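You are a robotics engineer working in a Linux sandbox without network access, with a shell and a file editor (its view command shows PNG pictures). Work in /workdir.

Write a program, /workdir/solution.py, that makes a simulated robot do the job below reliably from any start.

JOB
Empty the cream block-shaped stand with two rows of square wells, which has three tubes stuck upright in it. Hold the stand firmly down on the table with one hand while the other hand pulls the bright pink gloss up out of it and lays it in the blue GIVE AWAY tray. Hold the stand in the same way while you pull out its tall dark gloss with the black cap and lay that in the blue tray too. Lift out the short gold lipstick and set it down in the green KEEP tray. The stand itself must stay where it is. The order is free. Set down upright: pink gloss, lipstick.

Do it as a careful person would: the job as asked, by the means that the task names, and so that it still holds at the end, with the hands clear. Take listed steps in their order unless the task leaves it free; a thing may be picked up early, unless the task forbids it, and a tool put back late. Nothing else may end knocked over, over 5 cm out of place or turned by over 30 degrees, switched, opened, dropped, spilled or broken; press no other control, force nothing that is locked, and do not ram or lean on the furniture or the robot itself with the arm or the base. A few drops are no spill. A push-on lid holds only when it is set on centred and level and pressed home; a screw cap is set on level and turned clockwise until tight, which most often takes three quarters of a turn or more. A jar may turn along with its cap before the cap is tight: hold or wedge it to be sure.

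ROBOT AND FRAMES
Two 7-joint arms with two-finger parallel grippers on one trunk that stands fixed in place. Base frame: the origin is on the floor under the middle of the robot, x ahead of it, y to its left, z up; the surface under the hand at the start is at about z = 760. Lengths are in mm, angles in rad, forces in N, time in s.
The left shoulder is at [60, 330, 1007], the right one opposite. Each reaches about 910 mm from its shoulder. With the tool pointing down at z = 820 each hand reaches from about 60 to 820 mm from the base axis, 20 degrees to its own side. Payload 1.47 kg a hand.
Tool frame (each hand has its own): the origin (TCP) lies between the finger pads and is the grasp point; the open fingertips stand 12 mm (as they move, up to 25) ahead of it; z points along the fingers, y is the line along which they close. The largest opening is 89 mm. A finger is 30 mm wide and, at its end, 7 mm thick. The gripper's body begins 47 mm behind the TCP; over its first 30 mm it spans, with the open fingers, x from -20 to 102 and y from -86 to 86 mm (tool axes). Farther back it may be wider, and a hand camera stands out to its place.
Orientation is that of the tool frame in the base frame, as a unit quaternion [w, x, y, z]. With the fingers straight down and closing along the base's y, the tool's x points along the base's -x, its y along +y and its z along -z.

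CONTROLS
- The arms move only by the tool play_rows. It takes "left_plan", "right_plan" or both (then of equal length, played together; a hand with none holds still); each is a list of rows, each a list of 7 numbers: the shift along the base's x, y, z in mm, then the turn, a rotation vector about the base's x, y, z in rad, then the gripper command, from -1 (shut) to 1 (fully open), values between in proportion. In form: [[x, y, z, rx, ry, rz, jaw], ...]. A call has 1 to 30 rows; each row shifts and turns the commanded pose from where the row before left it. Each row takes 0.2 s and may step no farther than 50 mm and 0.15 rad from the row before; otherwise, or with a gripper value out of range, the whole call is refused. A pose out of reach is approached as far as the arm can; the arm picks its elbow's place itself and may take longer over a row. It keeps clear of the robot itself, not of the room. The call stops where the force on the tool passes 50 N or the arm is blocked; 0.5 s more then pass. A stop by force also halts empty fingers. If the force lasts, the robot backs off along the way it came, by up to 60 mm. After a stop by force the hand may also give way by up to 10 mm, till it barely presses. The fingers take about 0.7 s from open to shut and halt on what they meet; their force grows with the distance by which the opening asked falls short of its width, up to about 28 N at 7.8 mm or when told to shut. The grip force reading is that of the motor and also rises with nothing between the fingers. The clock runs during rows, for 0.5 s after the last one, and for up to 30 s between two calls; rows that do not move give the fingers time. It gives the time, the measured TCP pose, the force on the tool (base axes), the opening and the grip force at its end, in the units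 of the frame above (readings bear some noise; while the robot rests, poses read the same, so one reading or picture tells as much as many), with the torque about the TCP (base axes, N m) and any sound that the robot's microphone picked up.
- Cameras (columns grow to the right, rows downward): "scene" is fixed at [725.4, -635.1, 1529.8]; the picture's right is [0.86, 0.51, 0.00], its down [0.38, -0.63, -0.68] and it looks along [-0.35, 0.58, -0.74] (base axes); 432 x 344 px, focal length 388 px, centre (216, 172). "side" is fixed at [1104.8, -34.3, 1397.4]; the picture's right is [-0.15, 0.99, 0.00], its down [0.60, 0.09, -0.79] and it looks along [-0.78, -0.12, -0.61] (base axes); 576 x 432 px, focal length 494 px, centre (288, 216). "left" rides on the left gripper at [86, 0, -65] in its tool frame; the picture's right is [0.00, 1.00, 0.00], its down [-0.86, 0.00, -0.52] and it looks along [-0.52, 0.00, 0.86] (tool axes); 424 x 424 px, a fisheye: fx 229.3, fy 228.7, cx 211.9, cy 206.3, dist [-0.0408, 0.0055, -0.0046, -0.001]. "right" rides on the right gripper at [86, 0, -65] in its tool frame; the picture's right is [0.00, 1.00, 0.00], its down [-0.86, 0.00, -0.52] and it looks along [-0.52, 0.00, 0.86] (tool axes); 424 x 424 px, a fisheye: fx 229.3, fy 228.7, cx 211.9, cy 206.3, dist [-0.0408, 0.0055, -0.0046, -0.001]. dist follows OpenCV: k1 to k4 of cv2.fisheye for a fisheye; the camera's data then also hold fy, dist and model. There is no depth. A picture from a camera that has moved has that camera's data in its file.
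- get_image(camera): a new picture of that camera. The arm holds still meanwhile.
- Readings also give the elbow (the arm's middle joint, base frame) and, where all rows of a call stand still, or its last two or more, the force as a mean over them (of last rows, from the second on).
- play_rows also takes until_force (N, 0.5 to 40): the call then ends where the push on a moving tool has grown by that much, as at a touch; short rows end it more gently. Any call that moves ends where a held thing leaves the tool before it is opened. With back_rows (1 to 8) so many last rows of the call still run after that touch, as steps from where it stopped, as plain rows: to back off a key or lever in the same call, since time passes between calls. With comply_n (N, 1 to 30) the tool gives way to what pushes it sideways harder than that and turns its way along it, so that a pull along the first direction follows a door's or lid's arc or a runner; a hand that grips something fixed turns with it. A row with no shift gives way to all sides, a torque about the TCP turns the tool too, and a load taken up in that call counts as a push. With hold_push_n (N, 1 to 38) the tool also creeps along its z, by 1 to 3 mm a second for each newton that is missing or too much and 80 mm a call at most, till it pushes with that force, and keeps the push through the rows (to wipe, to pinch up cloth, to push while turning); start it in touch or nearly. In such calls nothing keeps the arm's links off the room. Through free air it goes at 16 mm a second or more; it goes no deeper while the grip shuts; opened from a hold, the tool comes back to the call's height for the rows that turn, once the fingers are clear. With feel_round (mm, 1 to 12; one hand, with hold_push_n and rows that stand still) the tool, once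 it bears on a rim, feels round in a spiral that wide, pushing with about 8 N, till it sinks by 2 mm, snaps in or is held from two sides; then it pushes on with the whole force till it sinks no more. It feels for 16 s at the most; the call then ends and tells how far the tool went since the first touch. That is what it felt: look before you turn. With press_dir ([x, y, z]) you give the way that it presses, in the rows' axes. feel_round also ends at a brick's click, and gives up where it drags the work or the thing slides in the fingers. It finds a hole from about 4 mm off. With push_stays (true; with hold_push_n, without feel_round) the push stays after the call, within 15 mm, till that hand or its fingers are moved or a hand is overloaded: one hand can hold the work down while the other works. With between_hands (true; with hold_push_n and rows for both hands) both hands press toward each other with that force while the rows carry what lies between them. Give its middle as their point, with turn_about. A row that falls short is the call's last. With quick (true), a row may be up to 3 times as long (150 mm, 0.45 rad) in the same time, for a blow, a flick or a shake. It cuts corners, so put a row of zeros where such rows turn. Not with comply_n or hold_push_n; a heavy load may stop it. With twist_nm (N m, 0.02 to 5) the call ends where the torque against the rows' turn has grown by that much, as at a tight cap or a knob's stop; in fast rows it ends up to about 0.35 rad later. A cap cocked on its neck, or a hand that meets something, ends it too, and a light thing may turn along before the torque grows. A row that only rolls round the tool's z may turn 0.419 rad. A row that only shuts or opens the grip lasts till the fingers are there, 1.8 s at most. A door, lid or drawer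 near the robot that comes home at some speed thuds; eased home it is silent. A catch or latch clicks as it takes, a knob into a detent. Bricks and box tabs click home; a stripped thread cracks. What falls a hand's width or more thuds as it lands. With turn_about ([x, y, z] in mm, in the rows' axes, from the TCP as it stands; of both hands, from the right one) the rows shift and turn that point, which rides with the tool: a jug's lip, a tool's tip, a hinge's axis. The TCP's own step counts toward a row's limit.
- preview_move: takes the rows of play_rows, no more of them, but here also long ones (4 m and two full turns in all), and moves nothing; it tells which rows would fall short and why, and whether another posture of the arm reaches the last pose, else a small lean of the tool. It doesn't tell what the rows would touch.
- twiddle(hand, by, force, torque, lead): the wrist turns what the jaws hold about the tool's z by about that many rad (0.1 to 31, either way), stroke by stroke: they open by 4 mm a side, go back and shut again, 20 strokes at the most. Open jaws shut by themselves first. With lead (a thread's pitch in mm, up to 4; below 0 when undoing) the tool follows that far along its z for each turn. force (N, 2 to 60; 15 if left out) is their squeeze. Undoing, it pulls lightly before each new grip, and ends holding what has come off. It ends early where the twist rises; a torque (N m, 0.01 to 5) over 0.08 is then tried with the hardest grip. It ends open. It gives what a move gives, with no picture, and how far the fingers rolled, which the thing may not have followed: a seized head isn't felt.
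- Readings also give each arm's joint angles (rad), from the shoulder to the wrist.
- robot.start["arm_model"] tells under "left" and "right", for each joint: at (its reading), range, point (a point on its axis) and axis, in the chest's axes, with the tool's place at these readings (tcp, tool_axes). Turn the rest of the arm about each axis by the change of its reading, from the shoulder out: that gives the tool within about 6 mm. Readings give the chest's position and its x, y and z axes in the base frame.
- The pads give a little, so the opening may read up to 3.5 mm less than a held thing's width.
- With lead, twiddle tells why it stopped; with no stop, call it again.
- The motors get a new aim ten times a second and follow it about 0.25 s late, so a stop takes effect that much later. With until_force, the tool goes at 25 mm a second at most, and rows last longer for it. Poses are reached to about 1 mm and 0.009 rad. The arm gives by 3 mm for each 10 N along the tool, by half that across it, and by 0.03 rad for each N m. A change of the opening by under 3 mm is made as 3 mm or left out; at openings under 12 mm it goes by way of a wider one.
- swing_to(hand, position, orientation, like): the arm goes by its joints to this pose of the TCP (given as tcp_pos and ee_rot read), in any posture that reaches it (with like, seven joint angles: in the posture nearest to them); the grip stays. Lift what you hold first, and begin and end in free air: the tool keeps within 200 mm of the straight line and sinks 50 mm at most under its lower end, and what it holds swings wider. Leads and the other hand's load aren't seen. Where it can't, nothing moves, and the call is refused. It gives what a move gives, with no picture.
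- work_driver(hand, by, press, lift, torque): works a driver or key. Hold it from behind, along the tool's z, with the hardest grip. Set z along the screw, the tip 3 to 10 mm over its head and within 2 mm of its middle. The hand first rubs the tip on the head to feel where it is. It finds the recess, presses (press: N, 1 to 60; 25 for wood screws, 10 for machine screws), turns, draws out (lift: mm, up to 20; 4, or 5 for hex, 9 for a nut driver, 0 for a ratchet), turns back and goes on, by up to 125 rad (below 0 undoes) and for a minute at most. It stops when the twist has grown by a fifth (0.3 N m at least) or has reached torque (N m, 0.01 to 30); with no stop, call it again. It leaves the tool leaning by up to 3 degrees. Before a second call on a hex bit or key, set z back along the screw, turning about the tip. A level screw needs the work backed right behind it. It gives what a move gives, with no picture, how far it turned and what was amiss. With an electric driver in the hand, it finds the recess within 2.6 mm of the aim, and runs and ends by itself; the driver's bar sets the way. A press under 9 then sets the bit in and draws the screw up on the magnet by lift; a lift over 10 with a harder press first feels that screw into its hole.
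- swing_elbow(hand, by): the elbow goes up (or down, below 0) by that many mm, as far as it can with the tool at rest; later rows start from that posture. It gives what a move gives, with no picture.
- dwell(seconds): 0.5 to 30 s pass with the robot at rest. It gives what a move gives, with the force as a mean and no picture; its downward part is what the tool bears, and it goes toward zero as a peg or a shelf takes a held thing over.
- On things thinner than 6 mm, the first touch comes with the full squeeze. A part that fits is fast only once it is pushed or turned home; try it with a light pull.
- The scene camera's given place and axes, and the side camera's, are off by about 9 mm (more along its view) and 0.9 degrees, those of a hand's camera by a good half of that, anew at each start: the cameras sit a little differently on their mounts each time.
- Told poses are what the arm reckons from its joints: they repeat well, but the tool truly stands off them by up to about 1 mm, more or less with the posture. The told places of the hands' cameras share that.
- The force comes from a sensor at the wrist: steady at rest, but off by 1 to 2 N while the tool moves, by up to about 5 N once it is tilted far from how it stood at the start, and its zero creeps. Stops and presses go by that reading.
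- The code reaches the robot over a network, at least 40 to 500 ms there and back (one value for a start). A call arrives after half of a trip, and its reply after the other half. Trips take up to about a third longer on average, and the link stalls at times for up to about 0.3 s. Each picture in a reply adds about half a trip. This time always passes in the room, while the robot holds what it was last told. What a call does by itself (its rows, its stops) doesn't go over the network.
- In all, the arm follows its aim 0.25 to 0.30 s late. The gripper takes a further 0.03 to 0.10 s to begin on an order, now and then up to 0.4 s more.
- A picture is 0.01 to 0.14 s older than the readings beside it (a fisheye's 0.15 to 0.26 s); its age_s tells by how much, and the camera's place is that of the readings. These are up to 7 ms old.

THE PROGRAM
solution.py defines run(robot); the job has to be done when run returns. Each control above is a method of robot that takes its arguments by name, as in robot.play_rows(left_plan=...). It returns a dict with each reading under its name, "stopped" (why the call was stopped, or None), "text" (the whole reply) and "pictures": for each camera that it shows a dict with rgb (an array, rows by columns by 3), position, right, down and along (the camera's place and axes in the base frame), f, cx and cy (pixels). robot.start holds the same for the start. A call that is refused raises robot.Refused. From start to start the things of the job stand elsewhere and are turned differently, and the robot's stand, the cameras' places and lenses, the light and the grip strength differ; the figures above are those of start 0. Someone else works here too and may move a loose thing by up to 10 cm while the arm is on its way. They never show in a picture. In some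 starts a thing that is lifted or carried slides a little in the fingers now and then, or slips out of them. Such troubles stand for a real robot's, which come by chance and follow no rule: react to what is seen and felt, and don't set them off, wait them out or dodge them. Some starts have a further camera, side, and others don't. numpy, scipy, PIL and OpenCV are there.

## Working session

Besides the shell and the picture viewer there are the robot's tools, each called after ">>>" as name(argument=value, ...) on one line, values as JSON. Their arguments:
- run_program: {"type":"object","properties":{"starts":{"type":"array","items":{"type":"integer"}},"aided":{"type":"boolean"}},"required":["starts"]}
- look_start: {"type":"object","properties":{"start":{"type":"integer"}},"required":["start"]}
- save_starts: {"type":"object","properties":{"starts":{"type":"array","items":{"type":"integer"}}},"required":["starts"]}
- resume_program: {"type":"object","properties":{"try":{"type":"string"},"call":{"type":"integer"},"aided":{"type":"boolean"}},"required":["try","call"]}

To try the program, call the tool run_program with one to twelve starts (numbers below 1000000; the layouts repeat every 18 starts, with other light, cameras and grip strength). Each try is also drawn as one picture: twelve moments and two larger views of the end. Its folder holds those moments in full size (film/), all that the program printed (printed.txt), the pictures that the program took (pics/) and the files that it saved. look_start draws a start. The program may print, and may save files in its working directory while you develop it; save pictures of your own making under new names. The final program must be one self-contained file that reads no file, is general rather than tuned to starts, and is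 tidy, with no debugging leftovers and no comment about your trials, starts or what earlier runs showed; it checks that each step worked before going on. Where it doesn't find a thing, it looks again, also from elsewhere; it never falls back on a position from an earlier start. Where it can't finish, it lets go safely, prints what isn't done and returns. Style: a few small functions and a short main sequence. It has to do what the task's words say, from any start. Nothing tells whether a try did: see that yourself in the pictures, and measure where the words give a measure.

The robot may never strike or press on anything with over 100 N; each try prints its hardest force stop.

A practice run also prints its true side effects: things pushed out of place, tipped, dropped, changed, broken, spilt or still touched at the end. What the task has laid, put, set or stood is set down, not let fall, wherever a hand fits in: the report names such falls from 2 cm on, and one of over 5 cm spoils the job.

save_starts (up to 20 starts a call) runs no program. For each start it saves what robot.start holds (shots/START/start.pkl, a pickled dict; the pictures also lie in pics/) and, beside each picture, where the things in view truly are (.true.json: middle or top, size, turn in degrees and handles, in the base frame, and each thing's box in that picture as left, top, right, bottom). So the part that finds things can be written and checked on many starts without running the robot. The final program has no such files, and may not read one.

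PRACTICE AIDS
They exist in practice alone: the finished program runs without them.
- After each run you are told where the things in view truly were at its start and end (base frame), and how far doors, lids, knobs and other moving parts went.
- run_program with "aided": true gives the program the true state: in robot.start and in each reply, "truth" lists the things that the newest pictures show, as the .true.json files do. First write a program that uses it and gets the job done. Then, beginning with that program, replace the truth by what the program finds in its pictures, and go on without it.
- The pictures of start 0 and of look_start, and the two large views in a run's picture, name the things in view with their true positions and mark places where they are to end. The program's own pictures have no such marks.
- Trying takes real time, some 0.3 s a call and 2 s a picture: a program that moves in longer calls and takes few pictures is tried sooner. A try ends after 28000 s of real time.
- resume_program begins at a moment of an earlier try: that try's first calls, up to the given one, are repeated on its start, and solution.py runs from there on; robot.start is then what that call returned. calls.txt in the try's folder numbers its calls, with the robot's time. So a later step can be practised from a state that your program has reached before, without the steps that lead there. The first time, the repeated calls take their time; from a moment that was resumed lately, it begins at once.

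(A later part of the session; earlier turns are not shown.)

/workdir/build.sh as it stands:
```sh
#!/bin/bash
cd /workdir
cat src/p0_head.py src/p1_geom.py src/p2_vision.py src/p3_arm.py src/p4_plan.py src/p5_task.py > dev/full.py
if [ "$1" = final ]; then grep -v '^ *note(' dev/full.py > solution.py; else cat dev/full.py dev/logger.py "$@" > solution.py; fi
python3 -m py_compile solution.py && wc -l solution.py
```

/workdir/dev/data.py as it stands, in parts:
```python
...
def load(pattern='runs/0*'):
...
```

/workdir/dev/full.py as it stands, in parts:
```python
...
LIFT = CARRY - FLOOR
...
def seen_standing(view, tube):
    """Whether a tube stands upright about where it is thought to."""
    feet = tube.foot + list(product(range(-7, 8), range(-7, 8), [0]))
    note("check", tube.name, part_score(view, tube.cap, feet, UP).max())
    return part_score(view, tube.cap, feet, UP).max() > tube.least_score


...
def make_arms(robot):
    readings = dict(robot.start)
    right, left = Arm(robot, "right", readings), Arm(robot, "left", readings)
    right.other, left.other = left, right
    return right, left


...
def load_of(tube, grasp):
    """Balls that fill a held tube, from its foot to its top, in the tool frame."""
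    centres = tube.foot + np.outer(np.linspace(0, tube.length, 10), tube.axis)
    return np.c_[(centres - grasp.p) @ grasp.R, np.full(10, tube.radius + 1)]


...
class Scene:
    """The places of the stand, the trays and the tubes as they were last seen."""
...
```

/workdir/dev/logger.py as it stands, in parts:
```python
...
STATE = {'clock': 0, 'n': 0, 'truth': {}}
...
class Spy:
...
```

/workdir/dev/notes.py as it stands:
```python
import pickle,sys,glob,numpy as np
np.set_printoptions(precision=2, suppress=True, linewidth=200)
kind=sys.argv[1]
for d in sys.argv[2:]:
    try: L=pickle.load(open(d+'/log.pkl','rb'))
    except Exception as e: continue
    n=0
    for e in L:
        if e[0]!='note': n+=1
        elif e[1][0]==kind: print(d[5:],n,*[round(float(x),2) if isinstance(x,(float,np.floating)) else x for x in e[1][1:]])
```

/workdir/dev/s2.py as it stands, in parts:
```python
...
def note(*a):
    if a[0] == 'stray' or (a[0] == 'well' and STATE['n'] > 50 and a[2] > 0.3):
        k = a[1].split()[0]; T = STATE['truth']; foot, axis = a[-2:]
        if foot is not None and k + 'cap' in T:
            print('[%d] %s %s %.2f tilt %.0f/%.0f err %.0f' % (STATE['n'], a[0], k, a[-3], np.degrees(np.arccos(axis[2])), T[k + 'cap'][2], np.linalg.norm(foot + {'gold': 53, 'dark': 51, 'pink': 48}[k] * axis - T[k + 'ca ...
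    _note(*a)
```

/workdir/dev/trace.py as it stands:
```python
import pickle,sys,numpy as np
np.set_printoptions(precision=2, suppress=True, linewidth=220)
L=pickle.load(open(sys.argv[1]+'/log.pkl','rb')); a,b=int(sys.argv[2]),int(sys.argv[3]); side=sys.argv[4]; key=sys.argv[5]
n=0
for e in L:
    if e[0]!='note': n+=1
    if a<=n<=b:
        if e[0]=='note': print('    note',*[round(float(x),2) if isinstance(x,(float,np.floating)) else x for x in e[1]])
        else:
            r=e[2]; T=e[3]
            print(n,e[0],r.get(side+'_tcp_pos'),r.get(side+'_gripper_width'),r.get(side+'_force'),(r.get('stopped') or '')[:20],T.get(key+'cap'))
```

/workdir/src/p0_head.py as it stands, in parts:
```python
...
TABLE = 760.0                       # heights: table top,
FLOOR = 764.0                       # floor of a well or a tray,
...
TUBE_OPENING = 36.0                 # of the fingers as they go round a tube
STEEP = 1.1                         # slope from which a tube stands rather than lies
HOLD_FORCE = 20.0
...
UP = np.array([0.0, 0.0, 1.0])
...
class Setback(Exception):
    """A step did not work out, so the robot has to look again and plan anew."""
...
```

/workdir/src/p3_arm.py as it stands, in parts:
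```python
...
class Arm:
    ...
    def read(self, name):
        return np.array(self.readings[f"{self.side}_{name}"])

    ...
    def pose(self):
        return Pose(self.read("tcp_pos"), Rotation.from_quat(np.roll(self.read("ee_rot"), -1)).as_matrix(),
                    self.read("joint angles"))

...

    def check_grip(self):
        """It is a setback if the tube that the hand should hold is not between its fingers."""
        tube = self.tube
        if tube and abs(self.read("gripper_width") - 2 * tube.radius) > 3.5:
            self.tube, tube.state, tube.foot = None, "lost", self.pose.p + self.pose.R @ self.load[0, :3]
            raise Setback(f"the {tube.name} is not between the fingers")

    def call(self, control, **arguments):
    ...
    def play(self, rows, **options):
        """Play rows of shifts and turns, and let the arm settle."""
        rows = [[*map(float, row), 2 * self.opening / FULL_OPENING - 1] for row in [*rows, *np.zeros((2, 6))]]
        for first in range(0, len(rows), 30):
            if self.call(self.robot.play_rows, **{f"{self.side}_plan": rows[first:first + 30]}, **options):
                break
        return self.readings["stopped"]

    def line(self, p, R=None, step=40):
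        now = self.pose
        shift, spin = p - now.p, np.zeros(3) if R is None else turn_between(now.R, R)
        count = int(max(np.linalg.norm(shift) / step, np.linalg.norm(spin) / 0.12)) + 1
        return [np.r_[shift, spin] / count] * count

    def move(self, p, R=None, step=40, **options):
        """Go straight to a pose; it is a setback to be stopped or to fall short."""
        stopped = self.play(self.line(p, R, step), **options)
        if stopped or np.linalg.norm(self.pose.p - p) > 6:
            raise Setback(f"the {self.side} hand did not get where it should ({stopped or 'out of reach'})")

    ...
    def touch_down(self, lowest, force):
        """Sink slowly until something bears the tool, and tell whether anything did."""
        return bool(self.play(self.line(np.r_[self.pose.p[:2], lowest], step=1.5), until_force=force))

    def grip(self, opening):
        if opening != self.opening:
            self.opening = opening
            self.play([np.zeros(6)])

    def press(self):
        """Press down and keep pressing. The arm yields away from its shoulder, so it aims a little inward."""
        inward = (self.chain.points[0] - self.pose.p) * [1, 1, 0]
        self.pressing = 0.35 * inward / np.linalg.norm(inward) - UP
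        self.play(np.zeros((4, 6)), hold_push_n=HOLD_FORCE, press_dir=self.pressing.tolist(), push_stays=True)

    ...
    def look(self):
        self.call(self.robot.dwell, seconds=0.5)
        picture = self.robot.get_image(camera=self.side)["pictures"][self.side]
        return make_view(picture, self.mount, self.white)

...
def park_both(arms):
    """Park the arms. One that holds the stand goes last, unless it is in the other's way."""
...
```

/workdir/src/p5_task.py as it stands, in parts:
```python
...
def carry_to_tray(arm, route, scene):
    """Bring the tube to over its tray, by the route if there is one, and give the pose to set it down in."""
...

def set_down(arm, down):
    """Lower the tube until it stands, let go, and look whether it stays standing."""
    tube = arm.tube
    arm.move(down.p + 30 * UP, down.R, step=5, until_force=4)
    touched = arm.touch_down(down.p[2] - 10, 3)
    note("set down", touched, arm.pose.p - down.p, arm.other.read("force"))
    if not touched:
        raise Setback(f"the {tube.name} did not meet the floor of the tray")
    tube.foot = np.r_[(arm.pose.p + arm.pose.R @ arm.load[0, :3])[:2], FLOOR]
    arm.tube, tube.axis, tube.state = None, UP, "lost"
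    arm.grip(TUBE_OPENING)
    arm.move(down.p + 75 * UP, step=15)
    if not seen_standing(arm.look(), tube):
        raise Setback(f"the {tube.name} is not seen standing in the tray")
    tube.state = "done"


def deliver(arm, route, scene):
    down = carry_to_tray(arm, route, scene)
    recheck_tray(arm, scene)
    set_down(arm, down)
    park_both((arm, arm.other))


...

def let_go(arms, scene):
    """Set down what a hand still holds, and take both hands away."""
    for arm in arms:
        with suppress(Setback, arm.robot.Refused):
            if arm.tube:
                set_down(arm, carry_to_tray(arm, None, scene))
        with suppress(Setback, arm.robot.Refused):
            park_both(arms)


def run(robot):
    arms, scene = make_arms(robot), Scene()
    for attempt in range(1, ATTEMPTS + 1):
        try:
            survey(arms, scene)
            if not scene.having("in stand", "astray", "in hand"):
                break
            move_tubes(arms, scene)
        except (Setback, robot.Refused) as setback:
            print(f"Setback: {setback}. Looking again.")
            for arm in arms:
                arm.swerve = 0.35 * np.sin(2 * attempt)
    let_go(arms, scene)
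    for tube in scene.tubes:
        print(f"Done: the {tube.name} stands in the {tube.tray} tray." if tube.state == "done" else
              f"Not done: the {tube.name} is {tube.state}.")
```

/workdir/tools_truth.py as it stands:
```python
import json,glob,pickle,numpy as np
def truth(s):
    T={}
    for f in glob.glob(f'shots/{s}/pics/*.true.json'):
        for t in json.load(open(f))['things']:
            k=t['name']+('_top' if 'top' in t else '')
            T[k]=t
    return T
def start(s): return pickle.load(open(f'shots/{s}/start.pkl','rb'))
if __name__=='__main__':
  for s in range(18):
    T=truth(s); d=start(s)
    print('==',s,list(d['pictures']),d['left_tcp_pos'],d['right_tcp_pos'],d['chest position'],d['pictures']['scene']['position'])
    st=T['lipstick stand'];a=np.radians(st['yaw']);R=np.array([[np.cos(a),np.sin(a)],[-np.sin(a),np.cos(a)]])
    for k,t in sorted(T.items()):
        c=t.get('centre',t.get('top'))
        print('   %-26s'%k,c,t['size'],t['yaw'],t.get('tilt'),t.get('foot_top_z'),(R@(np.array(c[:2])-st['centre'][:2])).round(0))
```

>>> run_program(starts=[61,79,58,45,46,48,52,56], aided=true)

```text
start 61: the program ran to its end; ended at 403 s after 173 calls; force stops 0; side effects: none; picture: runs/019_start61/film.png
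truly, at the start (base frame, mm): lipstick stand middle [644.0, 176.0, 778.0], turned 115.0 degrees; fuchsia lip gloss middle [601.0, 233.0, 794.0], turned 160.0 degrees; give away tray top [522.0, -215.0, 764.0], turned 79.0 degrees; berry lip gloss middle [661.0, 107.0, 796.0], turned 85.0 degrees; keep tray top [665.0, -70.0, 764.0], turned -90.0 degrees; give away tray middle [522.0, -215.0, 774.0], turned 79.0 degrees; fuchsia lip gloss wand middle [601.0, 233.0, 812.0], turned 160.0 degrees; berry lip gloss wand middle [661.0, 107.0, 815.0], turned 85.0 degrees; scarlet lipstick cap middle [687.0, 119.0, 817.0], turned 95.0 degrees
truly, at the end (base frame, mm): lipstick stand middle [645.0, 175.0, 778.0], turned 115.0 degrees; fuchsia lip gloss middle [528.0, -174.0, 794.0], turned 130.0 degrees; give away tray top [522.0, -215.0, 764.0], turned 79.0 degrees; berry lip gloss middle [511.0, -257.0, 796.0], turned 85.0 degrees; scarlet lipstick middle [667.0, -68.0, 779.0], turned 95.0 degrees; keep tray top [665.0, -70.0, 764.0], turned -90.0 degrees; berry lip gloss wand middle [511.0, -257.0, 815.0], turned 85.0 degrees; fuchsia lip gloss wand middle [528.0, -174.0, 812.0], turned 130.0 degrees; give away tray middle [522.0, -215.0, 774.0], turned 79.0 degrees
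[45 89s] plan dark gloss right 2.24 True
[78 195s] plan gold lipstick right 0.13 True
[99 239s] plan pink gloss right 2.63 True
Done: the gold lipstick stands in the green tray.
Done: the dark gloss stands in the blue tray.
Done: the pink gloss stands in the blue tray.
cpu 90

start 79: the program ran to its end; ended at 383 s after 175 calls; force stops 0; side effects: none; picture: runs/019_start79/film.png
truly, at the start (base frame, mm): lipstick stand middle [644.0, 176.0, 778.0], turned 115.0 degrees; fuchsia lip gloss middle [601.0, 233.0, 794.0], turned 160.0 degrees; give away tray top [522.0, -215.0, 764.0], turned 79.0 degrees; berry lip gloss middle [661.0, 107.0, 796.0], turned 85.0 degrees; keep tray top [665.0, -70.0, 764.0], turned -90.0 degrees; fuchsia lip gloss wand middle [601.0, 233.0, 812.0], turned 160.0 degrees; give away tray middle [522.0, -215.0, 774.0], turned 79.0 degrees; berry lip gloss wand middle [661.0, 107.0, 815.0], turned 85.0 degrees; scarlet lipstick cap middle [687.0, 119.0, 817.0], turned 95.0 degrees; keep tray middle [665.0, -70.0, 774.0], turned -90.0 degrees; nude lip gloss middle [679.0, -215.0, 767.0], turned -174.0 degrees; nude lip gloss wand middle [681.0, -234.0, 767.0], turned -174.0 degrees; peach mini lip gloss middle [740.0, 113.0, 767.0], turned -39.0 degrees; pink mini lip gloss middle [751.0, 103.0, 766.0], turned -39.0 degrees; clear lip gloss middle [754.0, -202.0, 767.0], turned 176.0 degrees; peach mini lip gloss wand middle [750.0, 125.0, 767.0], turned -39.0 degrees
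truly, at the end (base frame, mm): lipstick stand middle [643.0, 176.0, 778.0], turned 115.0 degrees; fuchsia lip gloss middle [529.0, -172.0, 794.0], turned 130.0 degrees; give away tray top [522.0, -215.0, 764.0], turned 79.0 degrees; berry lip gloss middle [511.0, -252.0, 796.0], turned 86.0 degrees; scarlet lipstick middle [667.0, -67.0, 779.0], turned 65.0 degrees; keep tray top [665.0, -70.0, 764.0], turned -90.0 degrees; berry lip gloss wand middle [511.0, -252.0, 815.0], turned 86.0 degrees; fuchsia lip gloss wand middle [529.0, -172.0, 812.0], turned 130.0 degrees; give away tray middle [522.0, -215.0, 774.0], turned 79.0 degrees
[45 83s] plan gold lipstick left 1.06 True
[67 156s] plan dark gloss right 0.56 True
[100 227s] plan pink gloss right 1.57 True
Done: the gold lipstick stands in the green tray.
Done: the dark gloss stands in the blue tray.
Done: the pink gloss stands in the blue tray.
cpu 90

start 58: the program ran to its end; ended at 1338 s after 683 calls; force stops 0; side effects: gloss berry/cap is still touched; picture: runs/019_start58/film.png
truly, at the start (base frame, mm): lipstick stand middle [525.0, 80.0, 778.0], turned -64.0 degrees; fuchsia lip gloss middle [569.0, 23.0, 794.0], turned -19.0 degrees; give away tray top [495.0, -250.0, 764.0], turned 18.0 degrees; berry lip gloss middle [507.0, 149.0, 796.0], turned -94.0 degrees; keep tray top [665.0, -20.0, 764.0], turned -90.0 degrees; berry lip gloss wand middle [507.0, 149.0, 815.0], turned -94.0 degrees; scarlet lipstick cap middle [481.0, 136.0, 817.0], turned -84.0 degrees; give away tray middle [495.0, -250.0, 774.0], turned 18.0 degrees; fuchsia lip gloss wand middle [569.0, 23.0, 812.0], turned -19.0 degrees; nude lip gloss wand middle [681.0, -184.0, 767.0], turned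 -174.0 degrees; nude lip gloss middle [679.0, -165.0, 767.0], turned -174.0 degrees
truly, at the end (base frame, mm): lipstick stand middle [525.0, 79.0, 778.0], turned -64.0 degrees; fuchsia lip gloss middle [454.0, -263.0, 794.0], turned -19.0 degrees; give away tray top [495.0, -250.0, 764.0], turned 18.0 degrees; berry lip gloss middle [360.0, -430.0, 1012.0], turned 61.0 degrees; scarlet lipstick middle [665.0, -20.0, 779.0], turned -84.0 degrees; keep tray top [665.0, -20.0, 764.0], turned -90.0 degrees; berry lip gloss wand middle [355.0, -430.0, 1030.0], turned 61.0 degrees; fuchsia lip gloss wand middle [454.0, -263.0, 812.0], turned -19.0 degrees; give away tray middle [495.0, -250.0, 774.0], turned 18.0 degrees; glass of water middle [650.0, -550.0, 806.0], turned -90.0 degrees
and): the force on the tool changed by as much as was asked; the commanded pose now lies on the row's line, as far along as the tool got). Looking again.
   TRUTH change 528 darkcap (array([ 541., -235.,  933.]), 90.0, 12) -> (array([ 358., -430., 1030.]), 61.0, 18)
   TRUTH change 529 darkcap (array([ 358., -430., 1030.]), 61.0, 18) -> (array([ 514., -202., 1025.]), 69.0, 35)
   TRUTH change 532 darkcap (array([ 514., -202., 1025.]), 69.0, 36) -> (array([ 357., -431., 1031.]), 61.0, 18)
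   TRUTH change 555 darkcap (array([525.,  81., 941.]), -6.0, 18) -> (array([540.,  87., 951.]), 93.0, 27)
   TRUTH change 558 darkcap (array([539.,  87., 951.]), 93.0, 27) -> (array([546.,  54., 942.]), -171.0, 18)
   TRUTH change 566 darkcap (array([ 480., -257.,  971.]), 60.0, 18) -> (array([627., -25., 967.]), 79.0, 27)
   TRUTH change 569 darkcap (array([627., -26., 967.]), 79.0, 27) -> (array([ 455., -262.,  941.]), -37.0, 18)
[594 1156s] stray pink gloss [ 454.76 -262.77] 0.66 [ 454.89 -262.66  764.  ] [ 0. -0.  1.]
[622 1205s] stray pink gloss [ 454.89 -262.66] 0.65 [ 454.88 -262.94  764.  ] [-0. -0.  1.]
   TRUTH change 625 darkcap (array([ 358., -431., 1031.]), 61.0, 18) -> (array([ 540., -235.,  934.]), 90.0, 12)
Setback: the right hand did not get where it should (stopped in row 18 (right hand): the force on the tool changed by as much as was asked; the commanded pose now lies on the row's line, as far along as the tool got). Looking again.
   TRUTH change 632 darkcap (array([ 356., -431., 1030.]), 61.0, 16) -> (array([ 518., -217., 1024.]), 99.0, 33)
   TRUTH change 635 darkcap (array([ 517., -217., 1024.]), 99.0, 33) -> (array([ 357., -430., 1030.]), 61.0, 16)
   TRUTH change 658 darkcap (array([524.,  81., 941.]), 25.0, 16) -> (array([534.,  91., 951.]), 123.0, 25)
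   TRUTH change 661 darkcap (array([533.,  91., 950.]), 124.0, 25) -> (array([550.,  53., 940.]), -140.0, 17)
   TRUTH change 669 darkcap (array([ 482., -267.,  970.]), 90.0, 16) -> (array([636., -49., 967.]), 110.0, 24)
   TRUTH change 672 darkcap (array([636., -49., 967.]), 110.0, 24) -> (array([ 357., -430., 1030.]), 61.0, 16)
Setback: the right hand did not get where it should (stopped in row 18 (right hand): the force on the tool changed by as much as was asked; the commanded pose now lies on the row's line, as far along as the tool got). Looking again.
Done: the gold lipstick stands in the green tray.
Not done: the dark gloss is in hand.
Done: the pink gloss stands in the blue tray.
cpu 228

start 45: the program ran to its end; ended at 361 s after 171 calls; force stops 0; side effects: none; picture: runs/019_start45/film.png
truly, at the start (base frame, mm): lipstick stand middle [418.0, 226.0, 778.0], turned 66.0 degrees; fuchsia lip gloss middle [433.0, 296.0, 794.0], turned 111.0 degrees; give away tray top [482.0, -308.0, 764.0], turned -43.0 degrees; berry lip gloss middle [377.0, 167.0, 796.0], turned 36.0 degrees; keep tray top [602.0, 17.0, 764.0], turned 112.0 degrees; berry lip gloss wand middle [377.0, 167.0, 815.0], turned 36.0 degrees; scarlet lipstick cap middle [403.0, 156.0, 817.0], turned 46.0 degrees; fuchsia lip gloss wand middle [433.0, 296.0, 812.0], turned 111.0 degrees; give away tray middle [482.0, -308.0, 774.0], turned -43.0 degrees; keep tray middle [602.0, 17.0, 774.0], turned 112.0 degrees
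truly, at the end (base frame, mm): lipstick stand middle [419.0, 224.0, 778.0], turned 67.0 degrees; fuchsia lip gloss middle [511.0, -339.0, 794.0], turned 112.0 degrees; give away tray top [482.0, -308.0, 764.0], turned -43.0 degrees; berry lip gloss middle [453.0, -278.0, 796.0], turned -23.0 degrees; scarlet lipstick middle [600.0, 21.0, 779.0], turned 47.0 degrees; keep tray top [602.0, 17.0, 764.0], turned 112.0 degrees; berry lip gloss wand middle [453.0, -278.0, 815.0], turned -23.0 degrees; fuchsia lip gloss wand middle [511.0, -339.0, 812.0], turned 112.0 degrees; give away tray middle [482.0, -308.0, 774.0], turned -43.0 degrees
[44 84s] plan gold lipstick right 0.04 True
[66 128s] plan dark gloss right 0.26 True
[98 198s] plan pink gloss right 0.78 True
Done: the gold lipstick stands in the green tray.
Done: the dark gloss stands in the blue tray.
Done: the pink gloss stands in the blue tray.
cpu 68

start 46: the program ran to its end; ended at 360 s after 172 calls; force stops 0; side effects: none; picture: runs/019_start46/film.png
truly, at the start (base frame, mm): lipstick stand middle [520.0, -76.0, 778.0], turned 100.0 degrees; fuchsia lip gloss middle [494.0, -10.0, 794.0], turned 145.0 degrees; give away tray top [398.0, -223.0, 764.0], turned -91.0 degrees; berry lip gloss middle [519.0, -147.0, 796.0], turned 70.0 degrees; keep tray top [665.0, -120.0, 764.0], turned -90.0 degrees; berry lip gloss wand middle [519.0, -147.0, 815.0], turned 70.0 degrees; give away tray middle [398.0, -223.0, 774.0], turned -91.0 degrees; scarlet lipstick cap middle [546.0, -142.0, 817.0], turned 80.0 degrees; fuchsia lip gloss wand middle [494.0, -10.0, 812.0], turned 145.0 degrees; nude lip gloss middle [679.0, -265.0, 767.0], turned -174.0 degrees; nude lip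 gloss wand middle [681.0, -284.0, 767.0], turned -174.0 degrees; keep tray middle [665.0, -120.0, 774.0], turned -90.0 degrees; clear lip gloss wand middle [753.0, -271.0, 767.0], turned 176.0 degrees; clear lip gloss middle [754.0, -252.0, 767.0], turned 176.0 degrees; coral lip gloss middle [767.0, -283.0, 767.0], turned -4.0 degrees; coral lip gloss wand middle [768.0, -264.0, 767.0], turned -4.0 degrees
truly, at the end (base frame, mm): lipstick stand middle [520.0, -76.0, 778.0], turned 100.0 degrees; fuchsia lip gloss middle [398.0, -178.0, 794.0], turned 176.0 degrees; give away tray top [398.0, -223.0, 764.0], turned -91.0 degrees; berry lip gloss middle [394.0, -261.0, 796.0], turned 71.0 degrees; scarlet lipstick middle [664.0, -116.0, 779.0], turned 80.0 degrees; keep tray top [665.0, -120.0, 764.0], turned -90.0 degrees; berry lip gloss wand middle [394.0, -261.0, 815.0], turned 71.0 degrees; fuchsia lip gloss wand middle [398.0, -178.0, 812.0], turned 176.0 degrees; give away tray middle [398.0, -223.0, 774.0], turned -91.0 degrees
[43 84s] plan gold lipstick right 0.0 True
[65 125s] plan dark gloss right 0.33 True
[97 191s] plan pink gloss left 0.52 True
Done: the gold lipstick stands in the green tray.
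Done: the dark gloss stands in the blue tray.
Done: the pink gloss stands in the blue tray.
cpu 75

start 48: the program ran to its end; ended at 361 s after 169 calls; force stops 0; side effects: none; picture: runs/019_start48/film.png
truly, at the start (base frame, mm): lipstick stand middle [416.0, 220.0, 778.0], turned 8.0 degrees; fuchsia lip gloss middle [483.0, 244.0, 794.0], turned 53.0 degrees; give away tray top [507.0, -238.0, 764.0], turned -16.0 degrees; berry lip gloss middle [345.0, 224.0, 796.0], turned -22.0 degrees; scarlet lipstick middle [349.0, 196.0, 779.0], turned -12.0 degrees; keep tray top [615.0, -20.0, 764.0], turned -90.0 degrees; berry lip gloss wand middle [345.0, 224.0, 815.0], turned -22.0 degrees; fuchsia lip gloss wand middle [483.0, 244.0, 812.0], turned 53.0 degrees; scarlet lipstick cap middle [349.0, 196.0, 817.0], turned -12.0 degrees; give away tray middle [507.0, -238.0, 774.0], turned -16.0 degrees; keep tray middle [615.0, -20.0, 774.0], turned -90.0 degrees; nude lip gloss middle [629.0, -165.0, 767.0], turned -174.0 degrees; nude lip gloss wand middle [631.0, -184.0, 767.0], turned -174.0 degrees; peach mini lip gloss middle [690.0, 163.0, 767.0], turned -39.0 degrees
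truly, at the end (base frame, mm): lipstick stand middle [417.0, 219.0, 778.0], turned 8.0 degrees; fuchsia lip gloss middle [463.0, -228.0, 794.0], turned 54.0 degrees; give away tray top [507.0, -238.0, 764.0], turned -16.0 degrees; berry lip gloss middle [547.0, -249.0, 796.0], turned -52.0 degrees; scarlet lipstick middle [613.0, -21.0, 779.0], turned -12.0 degrees; keep tray top [615.0, -20.0, 764.0], turned -90.0 degrees; fuchsia lip gloss wand middle [463.0, -228.0, 812.0], turned 54.0 degrees; berry lip gloss wand middle [547.0, -249.0, 815.0], turned -52.0 degrees; give away tray middle [507.0, -238.0, 774.0], turned -16.0 degrees; glass of water middle [600.0, -550.0, 806.0], turned -90.0 degrees
[43 88s] plan gold lipstick right 0.05 True
[65 136s] plan dark gloss right 0.52 True
[97 210s] plan pink gloss right 0.39 True
Done: the gold lipstick stands in the green tray.
Done: the dark gloss stands in the blue tray.
Done: the pink gloss stands in the blue tray.
cpu 53

start 52: the program ran to its end; ended at 347 s after 171 calls; force stops 0; side effects: none; picture: runs/019_start52/film.png
truly, at the start (base frame, mm): lipstick stand middle [484.0, 149.0, 778.0], turned -129.0 degrees; fuchsia lip gloss middle [451.0, 86.0, 794.0], turned -84.0 degrees; give away tray top [422.0, -136.0, 764.0], turned 107.0 degrees; berry lip gloss middle [539.0, 195.0, 796.0], turned -159.0 degrees; keep tray top [665.0, -70.0, 764.0], turned -90.0 degrees; scarlet lipstick cap middle [517.0, 212.0, 817.0], turned -149.0 degrees; berry lip gloss wand middle [539.0, 195.0, 815.0], turned -159.0 degrees; give away tray middle [422.0, -136.0, 774.0], turned 107.0 degrees; fuchsia lip gloss wand middle [451.0, 86.0, 812.0], turned -84.0 degrees; nude lip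 gloss middle [679.0, -215.0, 767.0], turned -174.0 degrees; keep tray middle [665.0, -70.0, 774.0], turned -90.0 degrees; nude lip gloss wand middle [681.0, -234.0, 767.0], turned -174.0 degrees; clear lip gloss middle [754.0, -202.0, 767.0], turned 176.0 degrees; clear lip gloss wand middle [753.0, -221.0, 767.0], turned 176.0 degrees; coral lip gloss middle [767.0, -233.0, 767.0], turned -4.0 degrees; coral lip gloss wand middle [769.0, -214.0, 767.0], turned -4.0 degrees
truly, at the end (base frame, mm): lipstick stand middle [485.0, 148.0, 778.0], turned -129.0 degrees; fuchsia lip gloss middle [433.0, -175.0, 794.0], turned -83.0 degrees; give away tray top [422.0, -136.0, 764.0], turned 107.0 degrees; berry lip gloss middle [407.0, -94.0, 796.0], turned -159.0 degrees; scarlet lipstick middle [664.0, -70.0, 779.0], turned -148.0 degrees; keep tray top [665.0, -70.0, 764.0], turned -90.0 degrees; fuchsia lip gloss wand middle [433.0, -175.0, 812.0], turned -83.0 degrees; berry lip gloss wand middle [407.0, -94.0, 815.0], turned -159.0 degrees; give away tray middle [422.0, -136.0, 774.0], turned 107.0 degrees
[43 84s] plan pink gloss right 0.41 True
[76 160s] plan gold lipstick left 0.36 True
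[98 206s] plan dark gloss right 0.53 True
Done: the gold lipstick stands in the green tray.
Done: the dark gloss stands in the blue tray.
Done: the pink gloss stands in the blue tray.
cpu 58

start 56: the program ran to its end; ended at 362 s after 169 calls; force stops 0; side effects: none; picture: runs/019_start56/film.png
truly, at the start (base frame, mm): lipstick stand middle [565.0, -148.0, 778.0], turned -119.0 degrees; fuchsia lip gloss middle [543.0, -216.0, 794.0], turned -74.0 degrees; give away tray top [471.0, -380.0, 764.0], turned -79.0 degrees; berry lip gloss middle [611.0, -94.0, 796.0], turned -149.0 degrees; keep tray top [715.0, -70.0, 764.0], turned -90.0 degrees; scarlet lipstick cap middle [587.0, -80.0, 817.0], turned -139.0 degrees; berry lip gloss wand middle [611.0, -94.0, 815.0], turned -149.0 degrees; fuchsia lip gloss wand middle [543.0, -216.0, 812.0], turned -74.0 degrees; give away tray middle [471.0, -380.0, 774.0], turned -79.0 degrees; keep tray middle [715.0, -70.0, 774.0], turned -90.0 degrees
truly, at the end (base frame, mm): lipstick stand middle [565.0, -148.0, 778.0], turned -119.0 degrees; fuchsia lip gloss middle [460.0, -337.0, 794.0], turned -104.0 degrees; give away tray top [471.0, -380.0, 764.0], turned -79.0 degrees; berry lip gloss middle [478.0, -419.0, 796.0], turned -149.0 degrees; scarlet lipstick middle [715.0, -66.0, 779.0], turned -109.0 degrees; keep tray top [715.0, -70.0, 764.0], turned -90.0 degrees; berry lip gloss wand middle [478.0, -419.0, 815.0], turned -149.0 degrees; fuchsia lip gloss wand middle [460.0, -337.0, 812.0], turned -104.0 degrees; give away tray middle [471.0, -380.0, 774.0], turned -79.0 degrees
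[43 89s] plan gold lipstick right 0.07 True
[65 134s] plan dark gloss right 0.37 True
[97 208s] plan pink gloss right 0.13 True
Done: the gold lipstick stands in the green tray.
Done: the dark gloss stands in the blue tray.
Done: the pink gloss stands in the blue tray.
cpu 53
```

```bash
cd /workdir; head -c 1500 runs/019_start58/printed.txt; echo; python3 dev/inhand.py -v runs/019_start58 | head -60 | sed 's/array//g' | cut -c1-150; python3 dev/trace.py runs/019_start58 108 122 right dark | cut -c1-190
```

```text
[43 87s] plan gold lipstick right 0.32 True
[65 133s] plan pink gloss right 0.19 True
[97 209s] plan dark gloss right 1.2 True
   TRUTH change 113 darkcap (array([506., 149., 815.]), -94.0, 0) -> (array([498., 144., 890.]), -92.0, 5)
Setback: the right hand did not get where it should (stopped in row 18 (right hand): the force on the tool changed by as much as was asked; the commanded pose now lies on the row's line, as far along as the tool got). Looking again.
   TRUTH change 120 darkcap (array([ 526., -231.,  932.]), -152.0, 5) -> (array([ 362., -431., 1032.]), 60.0, 25)
   TRUTH change 124 darkcap (array([ 363., -431., 1032.]), 61.0, 25) -> (array([ 522., -214., 1028.]), 99.0, 42)
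   TRUTH change 127 darkcap (array([ 522., -214., 1028.]), 99.0, 42) -> (array([ 364., -431., 1033.]), 60.0, 25)
   TRUTH change 150 darkcap (array([528.,  78., 943.]), 23.0, 25) -> (array([537.,  97., 954.]), 122.0, 34)
   TRUTH change 153 darkcap (array([537.,  97., 953.]), 122.0, 34) -> (array([543.,  54., 943.]), -142.0, 25)
   TRUTH change 161 darkcap (array([ 488., -264.,  973.]), 88.0, 25) -> (array([640., -45., 970.]), 108.0, 33)
   TRUTH change 164 darkcap (array([640., -45., 970.]), 108.0, 33) -> (array([ 455., -266.,  943.]), -8.0, 25)
[189 402s] stray pink gloss [ 453.85 -261.67] 0.59 [ 454.89 -262.29  764.  ] [ 0. -0.  1.]
[217 449s] stray pink gloss [ 454.89 -262.29] 0.6 [ 454.98 -262.49  764.  ] [0. 0. 1.]
   TRUTH change 220 darkcap (array([ 362., -431., 1032.]), 61.0, 25) -> (ar
runs/019_start58 right scarlet lipstick 52 59 moved 1.0 [-0.6  1.  -0. ] [-0.1  0.1 -0. ] last tilt 0
runs/019_start58 right fuchsia lip gloss 81 88 moved 0.7 [-0.7  0.6 -0.5] [-0.5  0.6  0.4] last tilt 0
108 dwell [501.4, 146.7, 895.3] 36.1 [0.4, 0.2, 0.0]  (array([507., 149., 815.]), -94.0, 0)
109 get_image None None None  (array([507., 149., 815.]), -94.0, 0)
    note recheck right 0.88 [-0.98  0.71  0.01]
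110 play_rows [500.7, 147.1, 886.0] 36.1 [0.4, 0.2, 0.1]  (array([507., 149., 815.]), -94.0, 0)
111 play_rows [501.4, 147.7, 830.5] 35.6 [0.5, 0.4, 0.4]  (array([507., 149., 815.]), -94.0, 0)
112 play_rows [501.0, 147.7, 830.8] 14.7 [0.4, 0.1, 0.3]  (array([506., 149., 815.]), -94.0, 0)
    note grip 14.7 [0.4 0.1 0.3] [-0.6  0.4 21. ]
113 play_rows [501.2, 146.9, 946.9] 14.7 [0.2, 0.1, -0.2]  (array([498., 144., 890.]), -92.0, 5)
114 play_rows [501.3, 147.2, 946.2] 14.7 [0.3, 0.3, 0.1]  (array([498., 144., 889.]), -92.0, 5)
115 play_rows [529.9, -232.5, 946.3] 14.7 [0.3, 0.2, -0.2]  (array([ 526., -231.,  889.]), -152.0, 5)
116 dwell [529.9, -232.3, 946.3] 14.7 [0.4, 0.3, -0.3]  (array([ 526., -231.,  889.]), -152.0, 5)
117 get_image None None None  (array([ 526., -231.,  889.]), -152.0, 5)
    note tray look blue 0.45 [8.   4.   0.05]
118 play_rows [530.4, -232.2, 872.9] 14.7 [0.4, 0.3, 1.0] stopped in row 18 (r (array([ 527., -230.,  815.]), -152.0, 5)
119 play_rows [530.0, -232.7, 989.4] 14.7 [0.2, 0.3, 0.0]  (array([ 526., -231.,  932.]), -152.0, 5)
120 swing_to [329.5, -430.1, 1079.6] 14.7 [0.5, 0.5, -0.2]  (array([ 362., -431., 1032.]), 60.0, 25)
121 play_rows [330.5, -429.9, 1079.5] 14.7 [0.3, 0.3, -0.2]  (array([ 363., -431., 1032.]), 61.0, 25)
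122 play_rows [330.5, -429.9, 1079.5] 14.7 [0.2, 0.3, -0.1]  (array([ 363., -431., 1032.]), 61.0, 25)
```

```bash
cd /workdir; python3 - <<'E'
import pickle,numpy as np,cv2
from PIL import Image
ims=[]
for d in ['019_start58','019_start61','019_start45','019_start52']:
    L=pickle.load(open(f'runs/{d}/log.pkl','rb')); row=[]
    for i,e in enumerate(L):
        if e[0]=='note' and e[1][0]=='tray look' and len(row)<3:
            p=list(L[i-1][2]['pictures'].values())[0]['rgb']; row.append(cv2.resize(p[150:400,112:312],None,fx=1.3,fy=1.3))
    ims.append(np.hstack(row))
Image.fromarray(np.vstack([np.hstack(ims[:2]),np.hstack(ims[2:])])).save('v/held.png')
E
```

```text
(no output)
```

View /workdir/v/held.png

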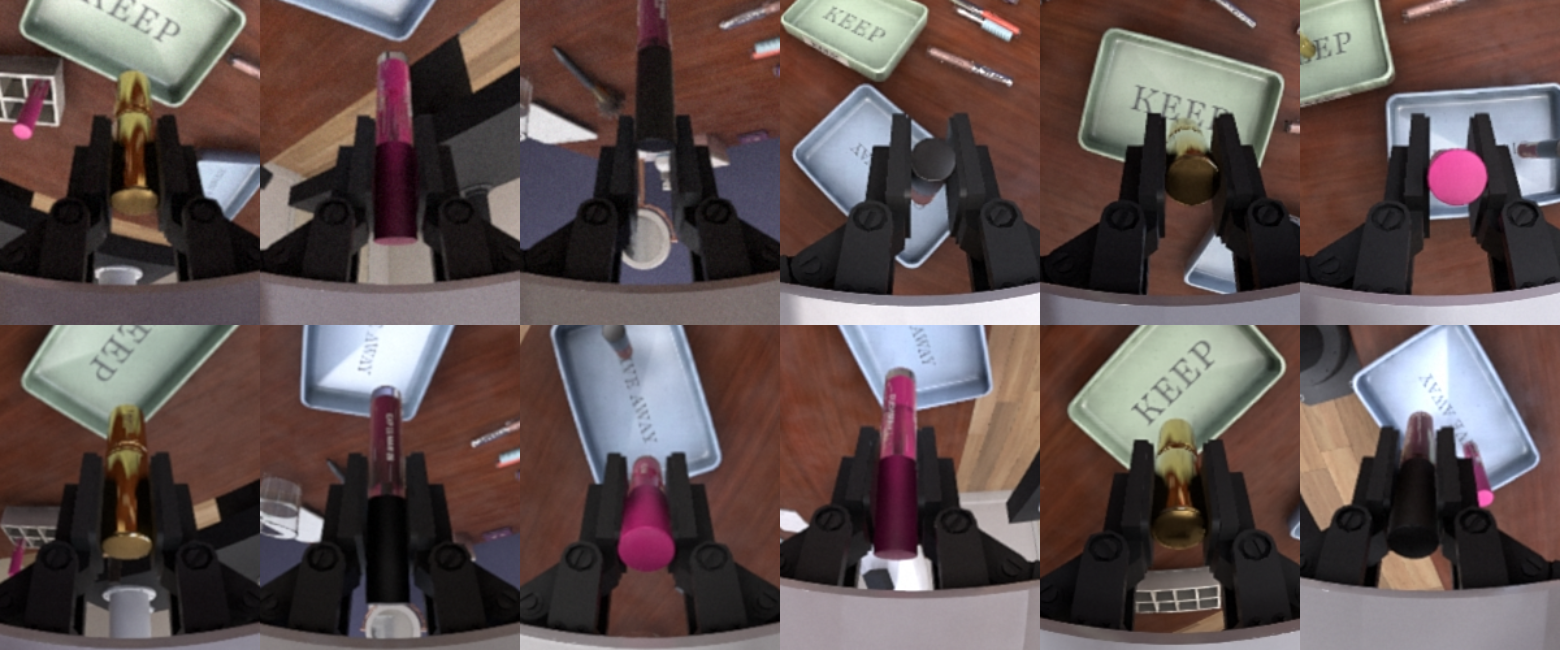

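```bash
cd /workdir; python3 - <<'E'
def sub(f,a,b):
    s=open(f).read(); assert s.count(a)==1,(f,a); open(f,'w').write(s.replace(a,b))
s=open('src/p5_task.py').read()
old=s[s.index('def set_down(arm'):s.index('def deliver(')]
new='''def set_down(arm, down):
    """Lower the tube until it stands, let go, and look whether it stays standing.

    A tube that has slid in the fingers meets the floor of the tray that much sooner.
    """
    tube = arm.tube
    if arm.play(arm.line(down.p + 30 * UP, down.R, step=5), until_force=4):
        arm.move(arm.pose.p + 4 * UP)
    touched = arm.touch_down(down.p[2] - 15, 3)
    note("set down", touched, arm.pose.p - down.p, arm.other.read("force"))
    if not touched or np.linalg.norm(arm.pose.p - down.p) > MOST_SLIDE:
        raise Setback(f"the {tube.name} did not meet the floor of the tray")
    arm.release()
    arm.move(down.p + 75 * UP, step=15)
    tube.foot[2], tube.axis = FLOOR, UP
    if not seen_standing(arm.look(), tube):
        raise Setback(f"the {tube.name} is not seen standing in the tray")
    tube.state = "done"


'''
sub('src/p5_task.py',old,new)
s=open('src/p5_task.py').read()
old=s[s.index('def let_go('):s.index('def run(')]
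new='''def let_go(arms, scene):
    """Set down what a hand still holds, in its tray or else where it is, and take both hands away."""
    gently = suppress(Setback, arms[0].robot.Refused)
    for arm in arms:
        with gently:
            if arm.tube:
                set_down(arm, carry_to_tray(arm, None, scene))
        with gently:
            if arm.tube and arm.touch_down(TABLE, 3):
                arm.release()
    with gently:
        park_both(arms)


'''
sub('src/p5_task.py',old,new)
sub('src/p3_arm.py','''    def check_grip(self):
        """It is a setback if the tube that the hand should hold is not between its fingers."""
        tube = self.tube
        if tube and abs(self.read("gripper_width") - 2 * tube.radius) > 3.5:
            self.tube, tube.state, tube.foot = None, "lost", self.pose.p + self.pose.R @ self.load[0, :3]
            raise Setback(f"the {tube.name} is not between the fingers")
''','''    def part_with_tube(self):
        """Take note of where the tube left the hand. It counts as lost until it is seen again."""
        tube, self.tube = self.tube, None
        tube.state, tube.foot = "lost", self.pose.p + self.pose.R @ self.load[0, :3]
        return tube

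    def check_grip(self):
        """It is a setback if the tube that the hand should hold is not between its fingers."""
        if self.tube and abs(self.read("gripper_width") - 2 * self.tube.radius) > 3.5:
            raise Setback(f"the {self.part_with_tube().name} is not between the fingers")
''')
sub('src/p3_arm.py','''    def press(self):''','''    def release(self):
        self.part_with_tube()
        self.grip(TUBE_OPENING)

    def press(self):''')
sub('src/p0_head.py',"STEEP = 1.1 ","MOST_SLIDE = 60.0                   # of a tube in the fingers before it falls out\nSTEEP = 1.1 ")
E
./build.sh; python3 dev/notes.py check runs/017* runs/019* | awk '{print $3,$5}' | sort -k1,1 -k2,2n | awk '{a[$1]=a[$1]" "$2} END{for(k in a) print k, substr(a[k],1,150)}'
python3 - <<'E'
import pickle,numpy as np,cv2,glob
from PIL import Image
ims=[]
for d in sorted(glob.glob('/workdir/runs/01[679]_*')):
    L=pickle.load(open(d+'/log.pkl','rb')); k=0
    for i,e in enumerate(L):
        if e[0]=='get_image': last=e
        if e[0]=='note' and e[1][0]=='check' and e[1][2]<{'p':.52,'g':.42,'d':.7}[e[1][1][0]] and k<1:
            k+=1; p=list(last[2]['pictures'].values())[0]['rgb']; print(d[-11:],e[1][1:]); ims.append(p[60:380,52:372].copy())
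while len(ims)%4: ims.append(ims[0]*0)
Image.fromarray(np.vstack([np.hstack(ims[i:i+4]) for i in range(0,len(ims),4)])).save('/workdir/v/low.png')
E
```

```text
1179 solution.py
gold  0.44 0.46 0.5 0.53 0.55 0.75 0.76 0.77 0.77 0.78 0.79 0.81 0.81 0.82 0.82 0.84 0.85 0.86 0.86 0.86 0.9 0.9 0.9 0.91 0.92 0.92 0.92 0.93 0.94 0.94 0.9
dark  0.77 0.85 0.91 0.92 0.97 0.98 1.0 1.0 1.0 1.0 1.0 1.0 1.0 1.0 1.0 1.0 1.0 1.0 1.0 1.0 1.0 1.0 1.0 1.0 1.0
pink  0.22 0.24 0.25 0.36 0.37 0.45 0.48 0.49 0.51 0.54 0.55 0.56 0.6 0.66 0.74 0.78 0.8 0.83 0.83 0.88 0.89 0.9 0.92 0.93 0.93 0.99 0.99 1.0 1.0 1.0 1.0 1
017_start59 ('pink gloss', np.float32(0.24799193))
017_start68 ('pink gloss', np.float32(0.506328))
019_start58 ('pink gloss', np.float32(0.36832747))
```

View /workdir/v/low.png

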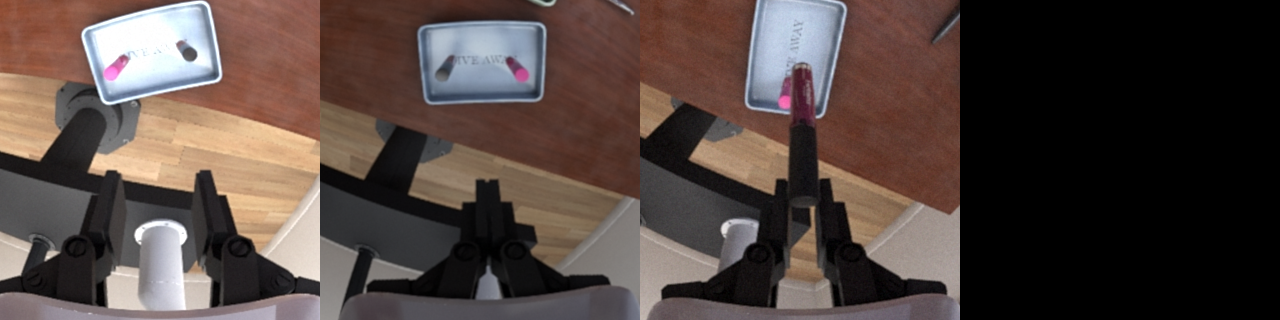

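>>> run_program(starts=[58], aided=true)

```text
start 58: the program ran to its end; ended at 377 s after 169 calls; force stops 0; side effects: none; picture: runs/020_start58/film.png
truly, at the start (base frame, mm): lipstick stand middle [525.0, 80.0, 778.0], turned -64.0 degrees; fuchsia lip gloss middle [569.0, 23.0, 794.0], turned -19.0 degrees; give away tray top [495.0, -250.0, 764.0], turned 18.0 degrees; berry lip gloss middle [507.0, 149.0, 796.0], turned -94.0 degrees; keep tray top [665.0, -20.0, 764.0], turned -90.0 degrees; berry lip gloss wand middle [507.0, 149.0, 815.0], turned -94.0 degrees; scarlet lipstick cap middle [481.0, 136.0, 817.0], turned -84.0 degrees; give away tray middle [495.0, -250.0, 774.0], turned 18.0 degrees; fuchsia lip gloss wand middle [569.0, 23.0, 812.0], turned -19.0 degrees; nude lip gloss wand middle [681.0, -184.0, 767.0], turned -174.0 degrees; nude lip gloss middle [679.0, -165.0, 767.0], turned -174.0 degrees
truly, at the end (base frame, mm): lipstick stand middle [525.0, 79.0, 778.0], turned -64.0 degrees; fuchsia lip gloss middle [458.0, -263.0, 794.0], turned -16.0 degrees; give away tray top [495.0, -250.0, 764.0], turned 18.0 degrees; berry lip gloss middle [536.0, -236.0, 796.0], turned -153.0 degrees; scarlet lipstick middle [665.0, -18.0, 779.0], turned -83.0 degrees; keep tray top [665.0, -20.0, 764.0], turned -90.0 degrees; fuchsia lip gloss wand middle [458.0, -263.0, 812.0], turned -16.0 degrees; berry lip gloss wand middle [536.0, -236.0, 815.0], turned -153.0 degrees; give away tray middle [495.0, -250.0, 774.0], turned 18.0 degrees; glass of water middle [650.0, -550.0, 806.0], turned -90.0 degrees
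[43 87s] plan gold lipstick right 0.32 True
[65 132s] plan pink gloss right 0.19 True
[97 208s] plan dark gloss right 1.22 True
Done: the gold lipstick stands in the green tray.
Done: the dark gloss stands in the blue tray.
Done: the pink gloss stands in the blue tray.
cpu 74
```

```bash
cd /workdir; python3 dev/notes.py "set down" runs/020*; python3 dev/notes.py "check" runs/020*;  python3 dev/notes.py "set down" runs/01[679]* | awk '{print $1,$2,$0}' | python3 -c "
import sys,re
for l in sys.stdin:
    v=[float(x) for x in re.search(r'\[(.*?)\]',l).group(1).split()]
    if abs(v[2])>2.8: print(l.split()[0:2],v)"; python3 dev/trace.py runs/020_start58 78 92 right pink | cut -c1-190;python3 dev/trace.py runs/020_start58 112 124 right dark | cut -c1-190
```

```text
020_start58 59 True [-0.1  1.3  0. ] [-0.5 -0.1  0.2]
020_start58 88 True [1.15 0.12 3.94] [-1.2  0.5 22.1]
020_start58 119 True [-0.41  0.12  0.44] [-0.4  0.4 22.5]
020_start58 63 gold lipstick 0.81
020_start58 92 pink gloss 1.0
020_start58 123 dark gloss 0.95
020_start58 165 dark gloss 1.0
020_start58 165 pink gloss 0.52
020_start58 168 gold lipstick 0.89
78 get_image None None None  (array([569.,  23., 812.]), -19.0, 0)
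    note recheck right 0.62 [-0.39 -0.43  0.01]
79 play_rows [568.9, 21.8, 886.6] 35.6 [0.2, 0.3, 0.3]  (array([569.,  23., 812.]), -19.0, 0)
80 play_rows [570.5, 22.3, 831.6] 35.6 [0.0, -0.1, 0.4]  (array([569.,  23., 812.]), -19.0, 0)
81 play_rows [570.2, 22.3, 832.0] 15.6 [0.2, 0.2, 0.5]  (array([570.,  23., 812.]), -19.0, 0)
    note grip 15.6 [0.2 0.2 0.5] [-1.3  1.4 22.3]
82 play_rows [569.6, 22.4, 947.6] 15.6 [0.0, 0.2, 0.2]  (array([569.,  23., 925.]), -16.0, 0)
83 play_rows [570.1, 22.7, 947.7] 15.6 [0.3, 0.1, 0.2]  (array([570.,  23., 925.]), -17.0, 0)
84 play_rows [456.3, -263.7, 947.4] 15.6 [0.4, 0.1, 0.0]  (array([ 456., -263.,  924.]), -17.0, 1)
85 dwell [456.4, -263.6, 947.3] 15.6 [0.3, 0.1, 0.0]  (array([ 456., -263.,  924.]), -17.0, 1)
86 get_image None None None  (array([ 456., -263.,  924.]), -17.0, 1)
    note tray look blue 0.76 [2. 8. 0.]
87 play_rows [458.2, -263.8, 861.6] 15.6 [0.2, 0.1, 0.3]  (array([ 457., -263.,  838.]), -16.0, 0)
88 play_rows [458.5, -263.1, 835.6] 15.6 [0.2, 0.4, 0.0] stopped in row 20 (r (array([ 458., -262.,  812.]), -16.0, 0)
    note set down True [1.15 0.12 3.94] [-1.2  0.5 22.1]
89 play_rows [458.6, -264.1, 835.6] 36.1 [0.1, 0.1, 0.1]  (array([ 458., -263.,  812.]), -16.0, 0)
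90 play_rows [457.3, -263.4, 906.7] 36.1 [0.2, 0.2, 0.1]  (array([ 458., -263.,  812.]), -16.0, 0)
91 dwell [457.2, -263.3, 906.6] 36.1 [0.0, 0.3, 0.2]  (array([ 458., -263.,  812.]), -16.0, 0)
92 get_image None None None  (array([ 458., -263.,  812.]), -16.0, 0)
    note check pink gloss 1.0
112 play_rows [500.8, 146.5, 830.6] 14.7 [0.4, 0.3, 0.5]  (array([507., 148., 815.]), -94.0, 0)
    note grip 14.7 [0.4 0.3 0.5] [-0.6  0.6 22.5]
113 play_rows [501.3, 145.9, 946.5] 14.7 [0.3, 0.2, 0.1]  (array([507., 148., 931.]), -94.0, 0)
114 play_rows [500.6, 146.8, 946.5] 14.7 [0.4, 0.1, 0.0]  (array([506., 149., 931.]), -94.0, 0)
115 play_rows [530.7, -232.0, 946.5] 14.7 [0.4, 0.3, -0.1]  (array([ 536., -235.,  930.]), -153.0, 1)
116 dwell [530.9, -232.9, 946.7] 14.7 [0.3, 0.5, -0.2]  (array([ 536., -236.,  931.]), -153.0, 1)
117 get_image None None None  (array([ 536., -236.,  931.]), -153.0, 1)
    note tray look blue 0.46 [8.   6.   0.05]
118 play_rows [531.2, -232.4, 860.1] 14.7 [0.5, 0.3, 0.3]  (array([ 536., -236.,  844.]), -153.0, 0)
119 play_rows [531.2, -232.4, 831.1] 14.7 [0.2, 0.6, 0.1] stopped in row 22 (r (array([ 536., -236.,  815.]), -153.0, 0)
    note set down True [-0.41  0.12  0.44] [-0.4  0.4 22.5]
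120 play_rows [531.0, -232.5, 831.4] 36.1 [0.2, 0.5, 0.3]  (array([ 536., -236.,  815.]), -153.0, 0)
121 play_rows [531.9, -232.2, 905.9] 36.1 [0.2, 0.3, 0.1]  (array([ 536., -236.,  815.]), -153.0, 0)
122 dwell [531.8, -232.3, 905.6] 36.1 [0.2, 0.4, 0.0]  (array([ 536., -236.,  815.]), -153.0, 0)
123 get_image None None None  (array([ 536., -236.,  815.]), -153.0, 0)
    note check dark gloss 0.95
124 play_rows [531.5, -232.2, 990.3] 36.1 [0.4, 0.0, 0.2]  (array([ 536., -236.,  815.]), -153.0, 0)
```

```bash
cd /workdir; python3 - <<'E'
import sys; sys.path[:0]=['.']
from tools_truth import start
d=start(58)
open('dev/resume58.py','w').write('''

MODEL=%r
SHOW=('plan','set down','check')
def run(robot):
    for k,v in MODEL.items(): robot.start.setdefault(k,v)
    r=Spy(robot); arms=make_arms(r); scene=Scene(); a=arms[0]; t=scene.tubes[1]
    a.opening=0; arms[1].opening=0; arms[1].pressing=-UP
    down=a.pose._replace(p=a.pose.p-LIFT*UP)
    t.foot=np.r_[down.p[:2]+10*a.pose.R[:2,2],FLOOR]; t.axis=UP; t.state='in hand'
    a.tube=t; a.load=load_of(t,down)
    try: set_down(a,down)
    except Setback as e: print(e)
    print(t.state,t.foot,STATE['truth'])
    let_go(arms,scene)
''' % {k:d[k] for k in ('arm_model','chest position','chest axes')})
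E
./build.sh dev/resume58.py
```

```text
1179 solution.pyTraceback (most recent call last):
  File "<stdin>", line 3, in <module>
  File "/workdir/tools_truth.py", line 9, in start
    def start(s): return pickle.load(open(f'shots/{s}/start.pkl','rb'))
                                     ~~~~^^^^^^^^^^^^^^^^^^^^^^^^^^^^^
FileNotFoundError: [Errno 2] No such file or directory: 'shots/58/start.pkl'
cat: dev/resume58.py: No such file or directory
```

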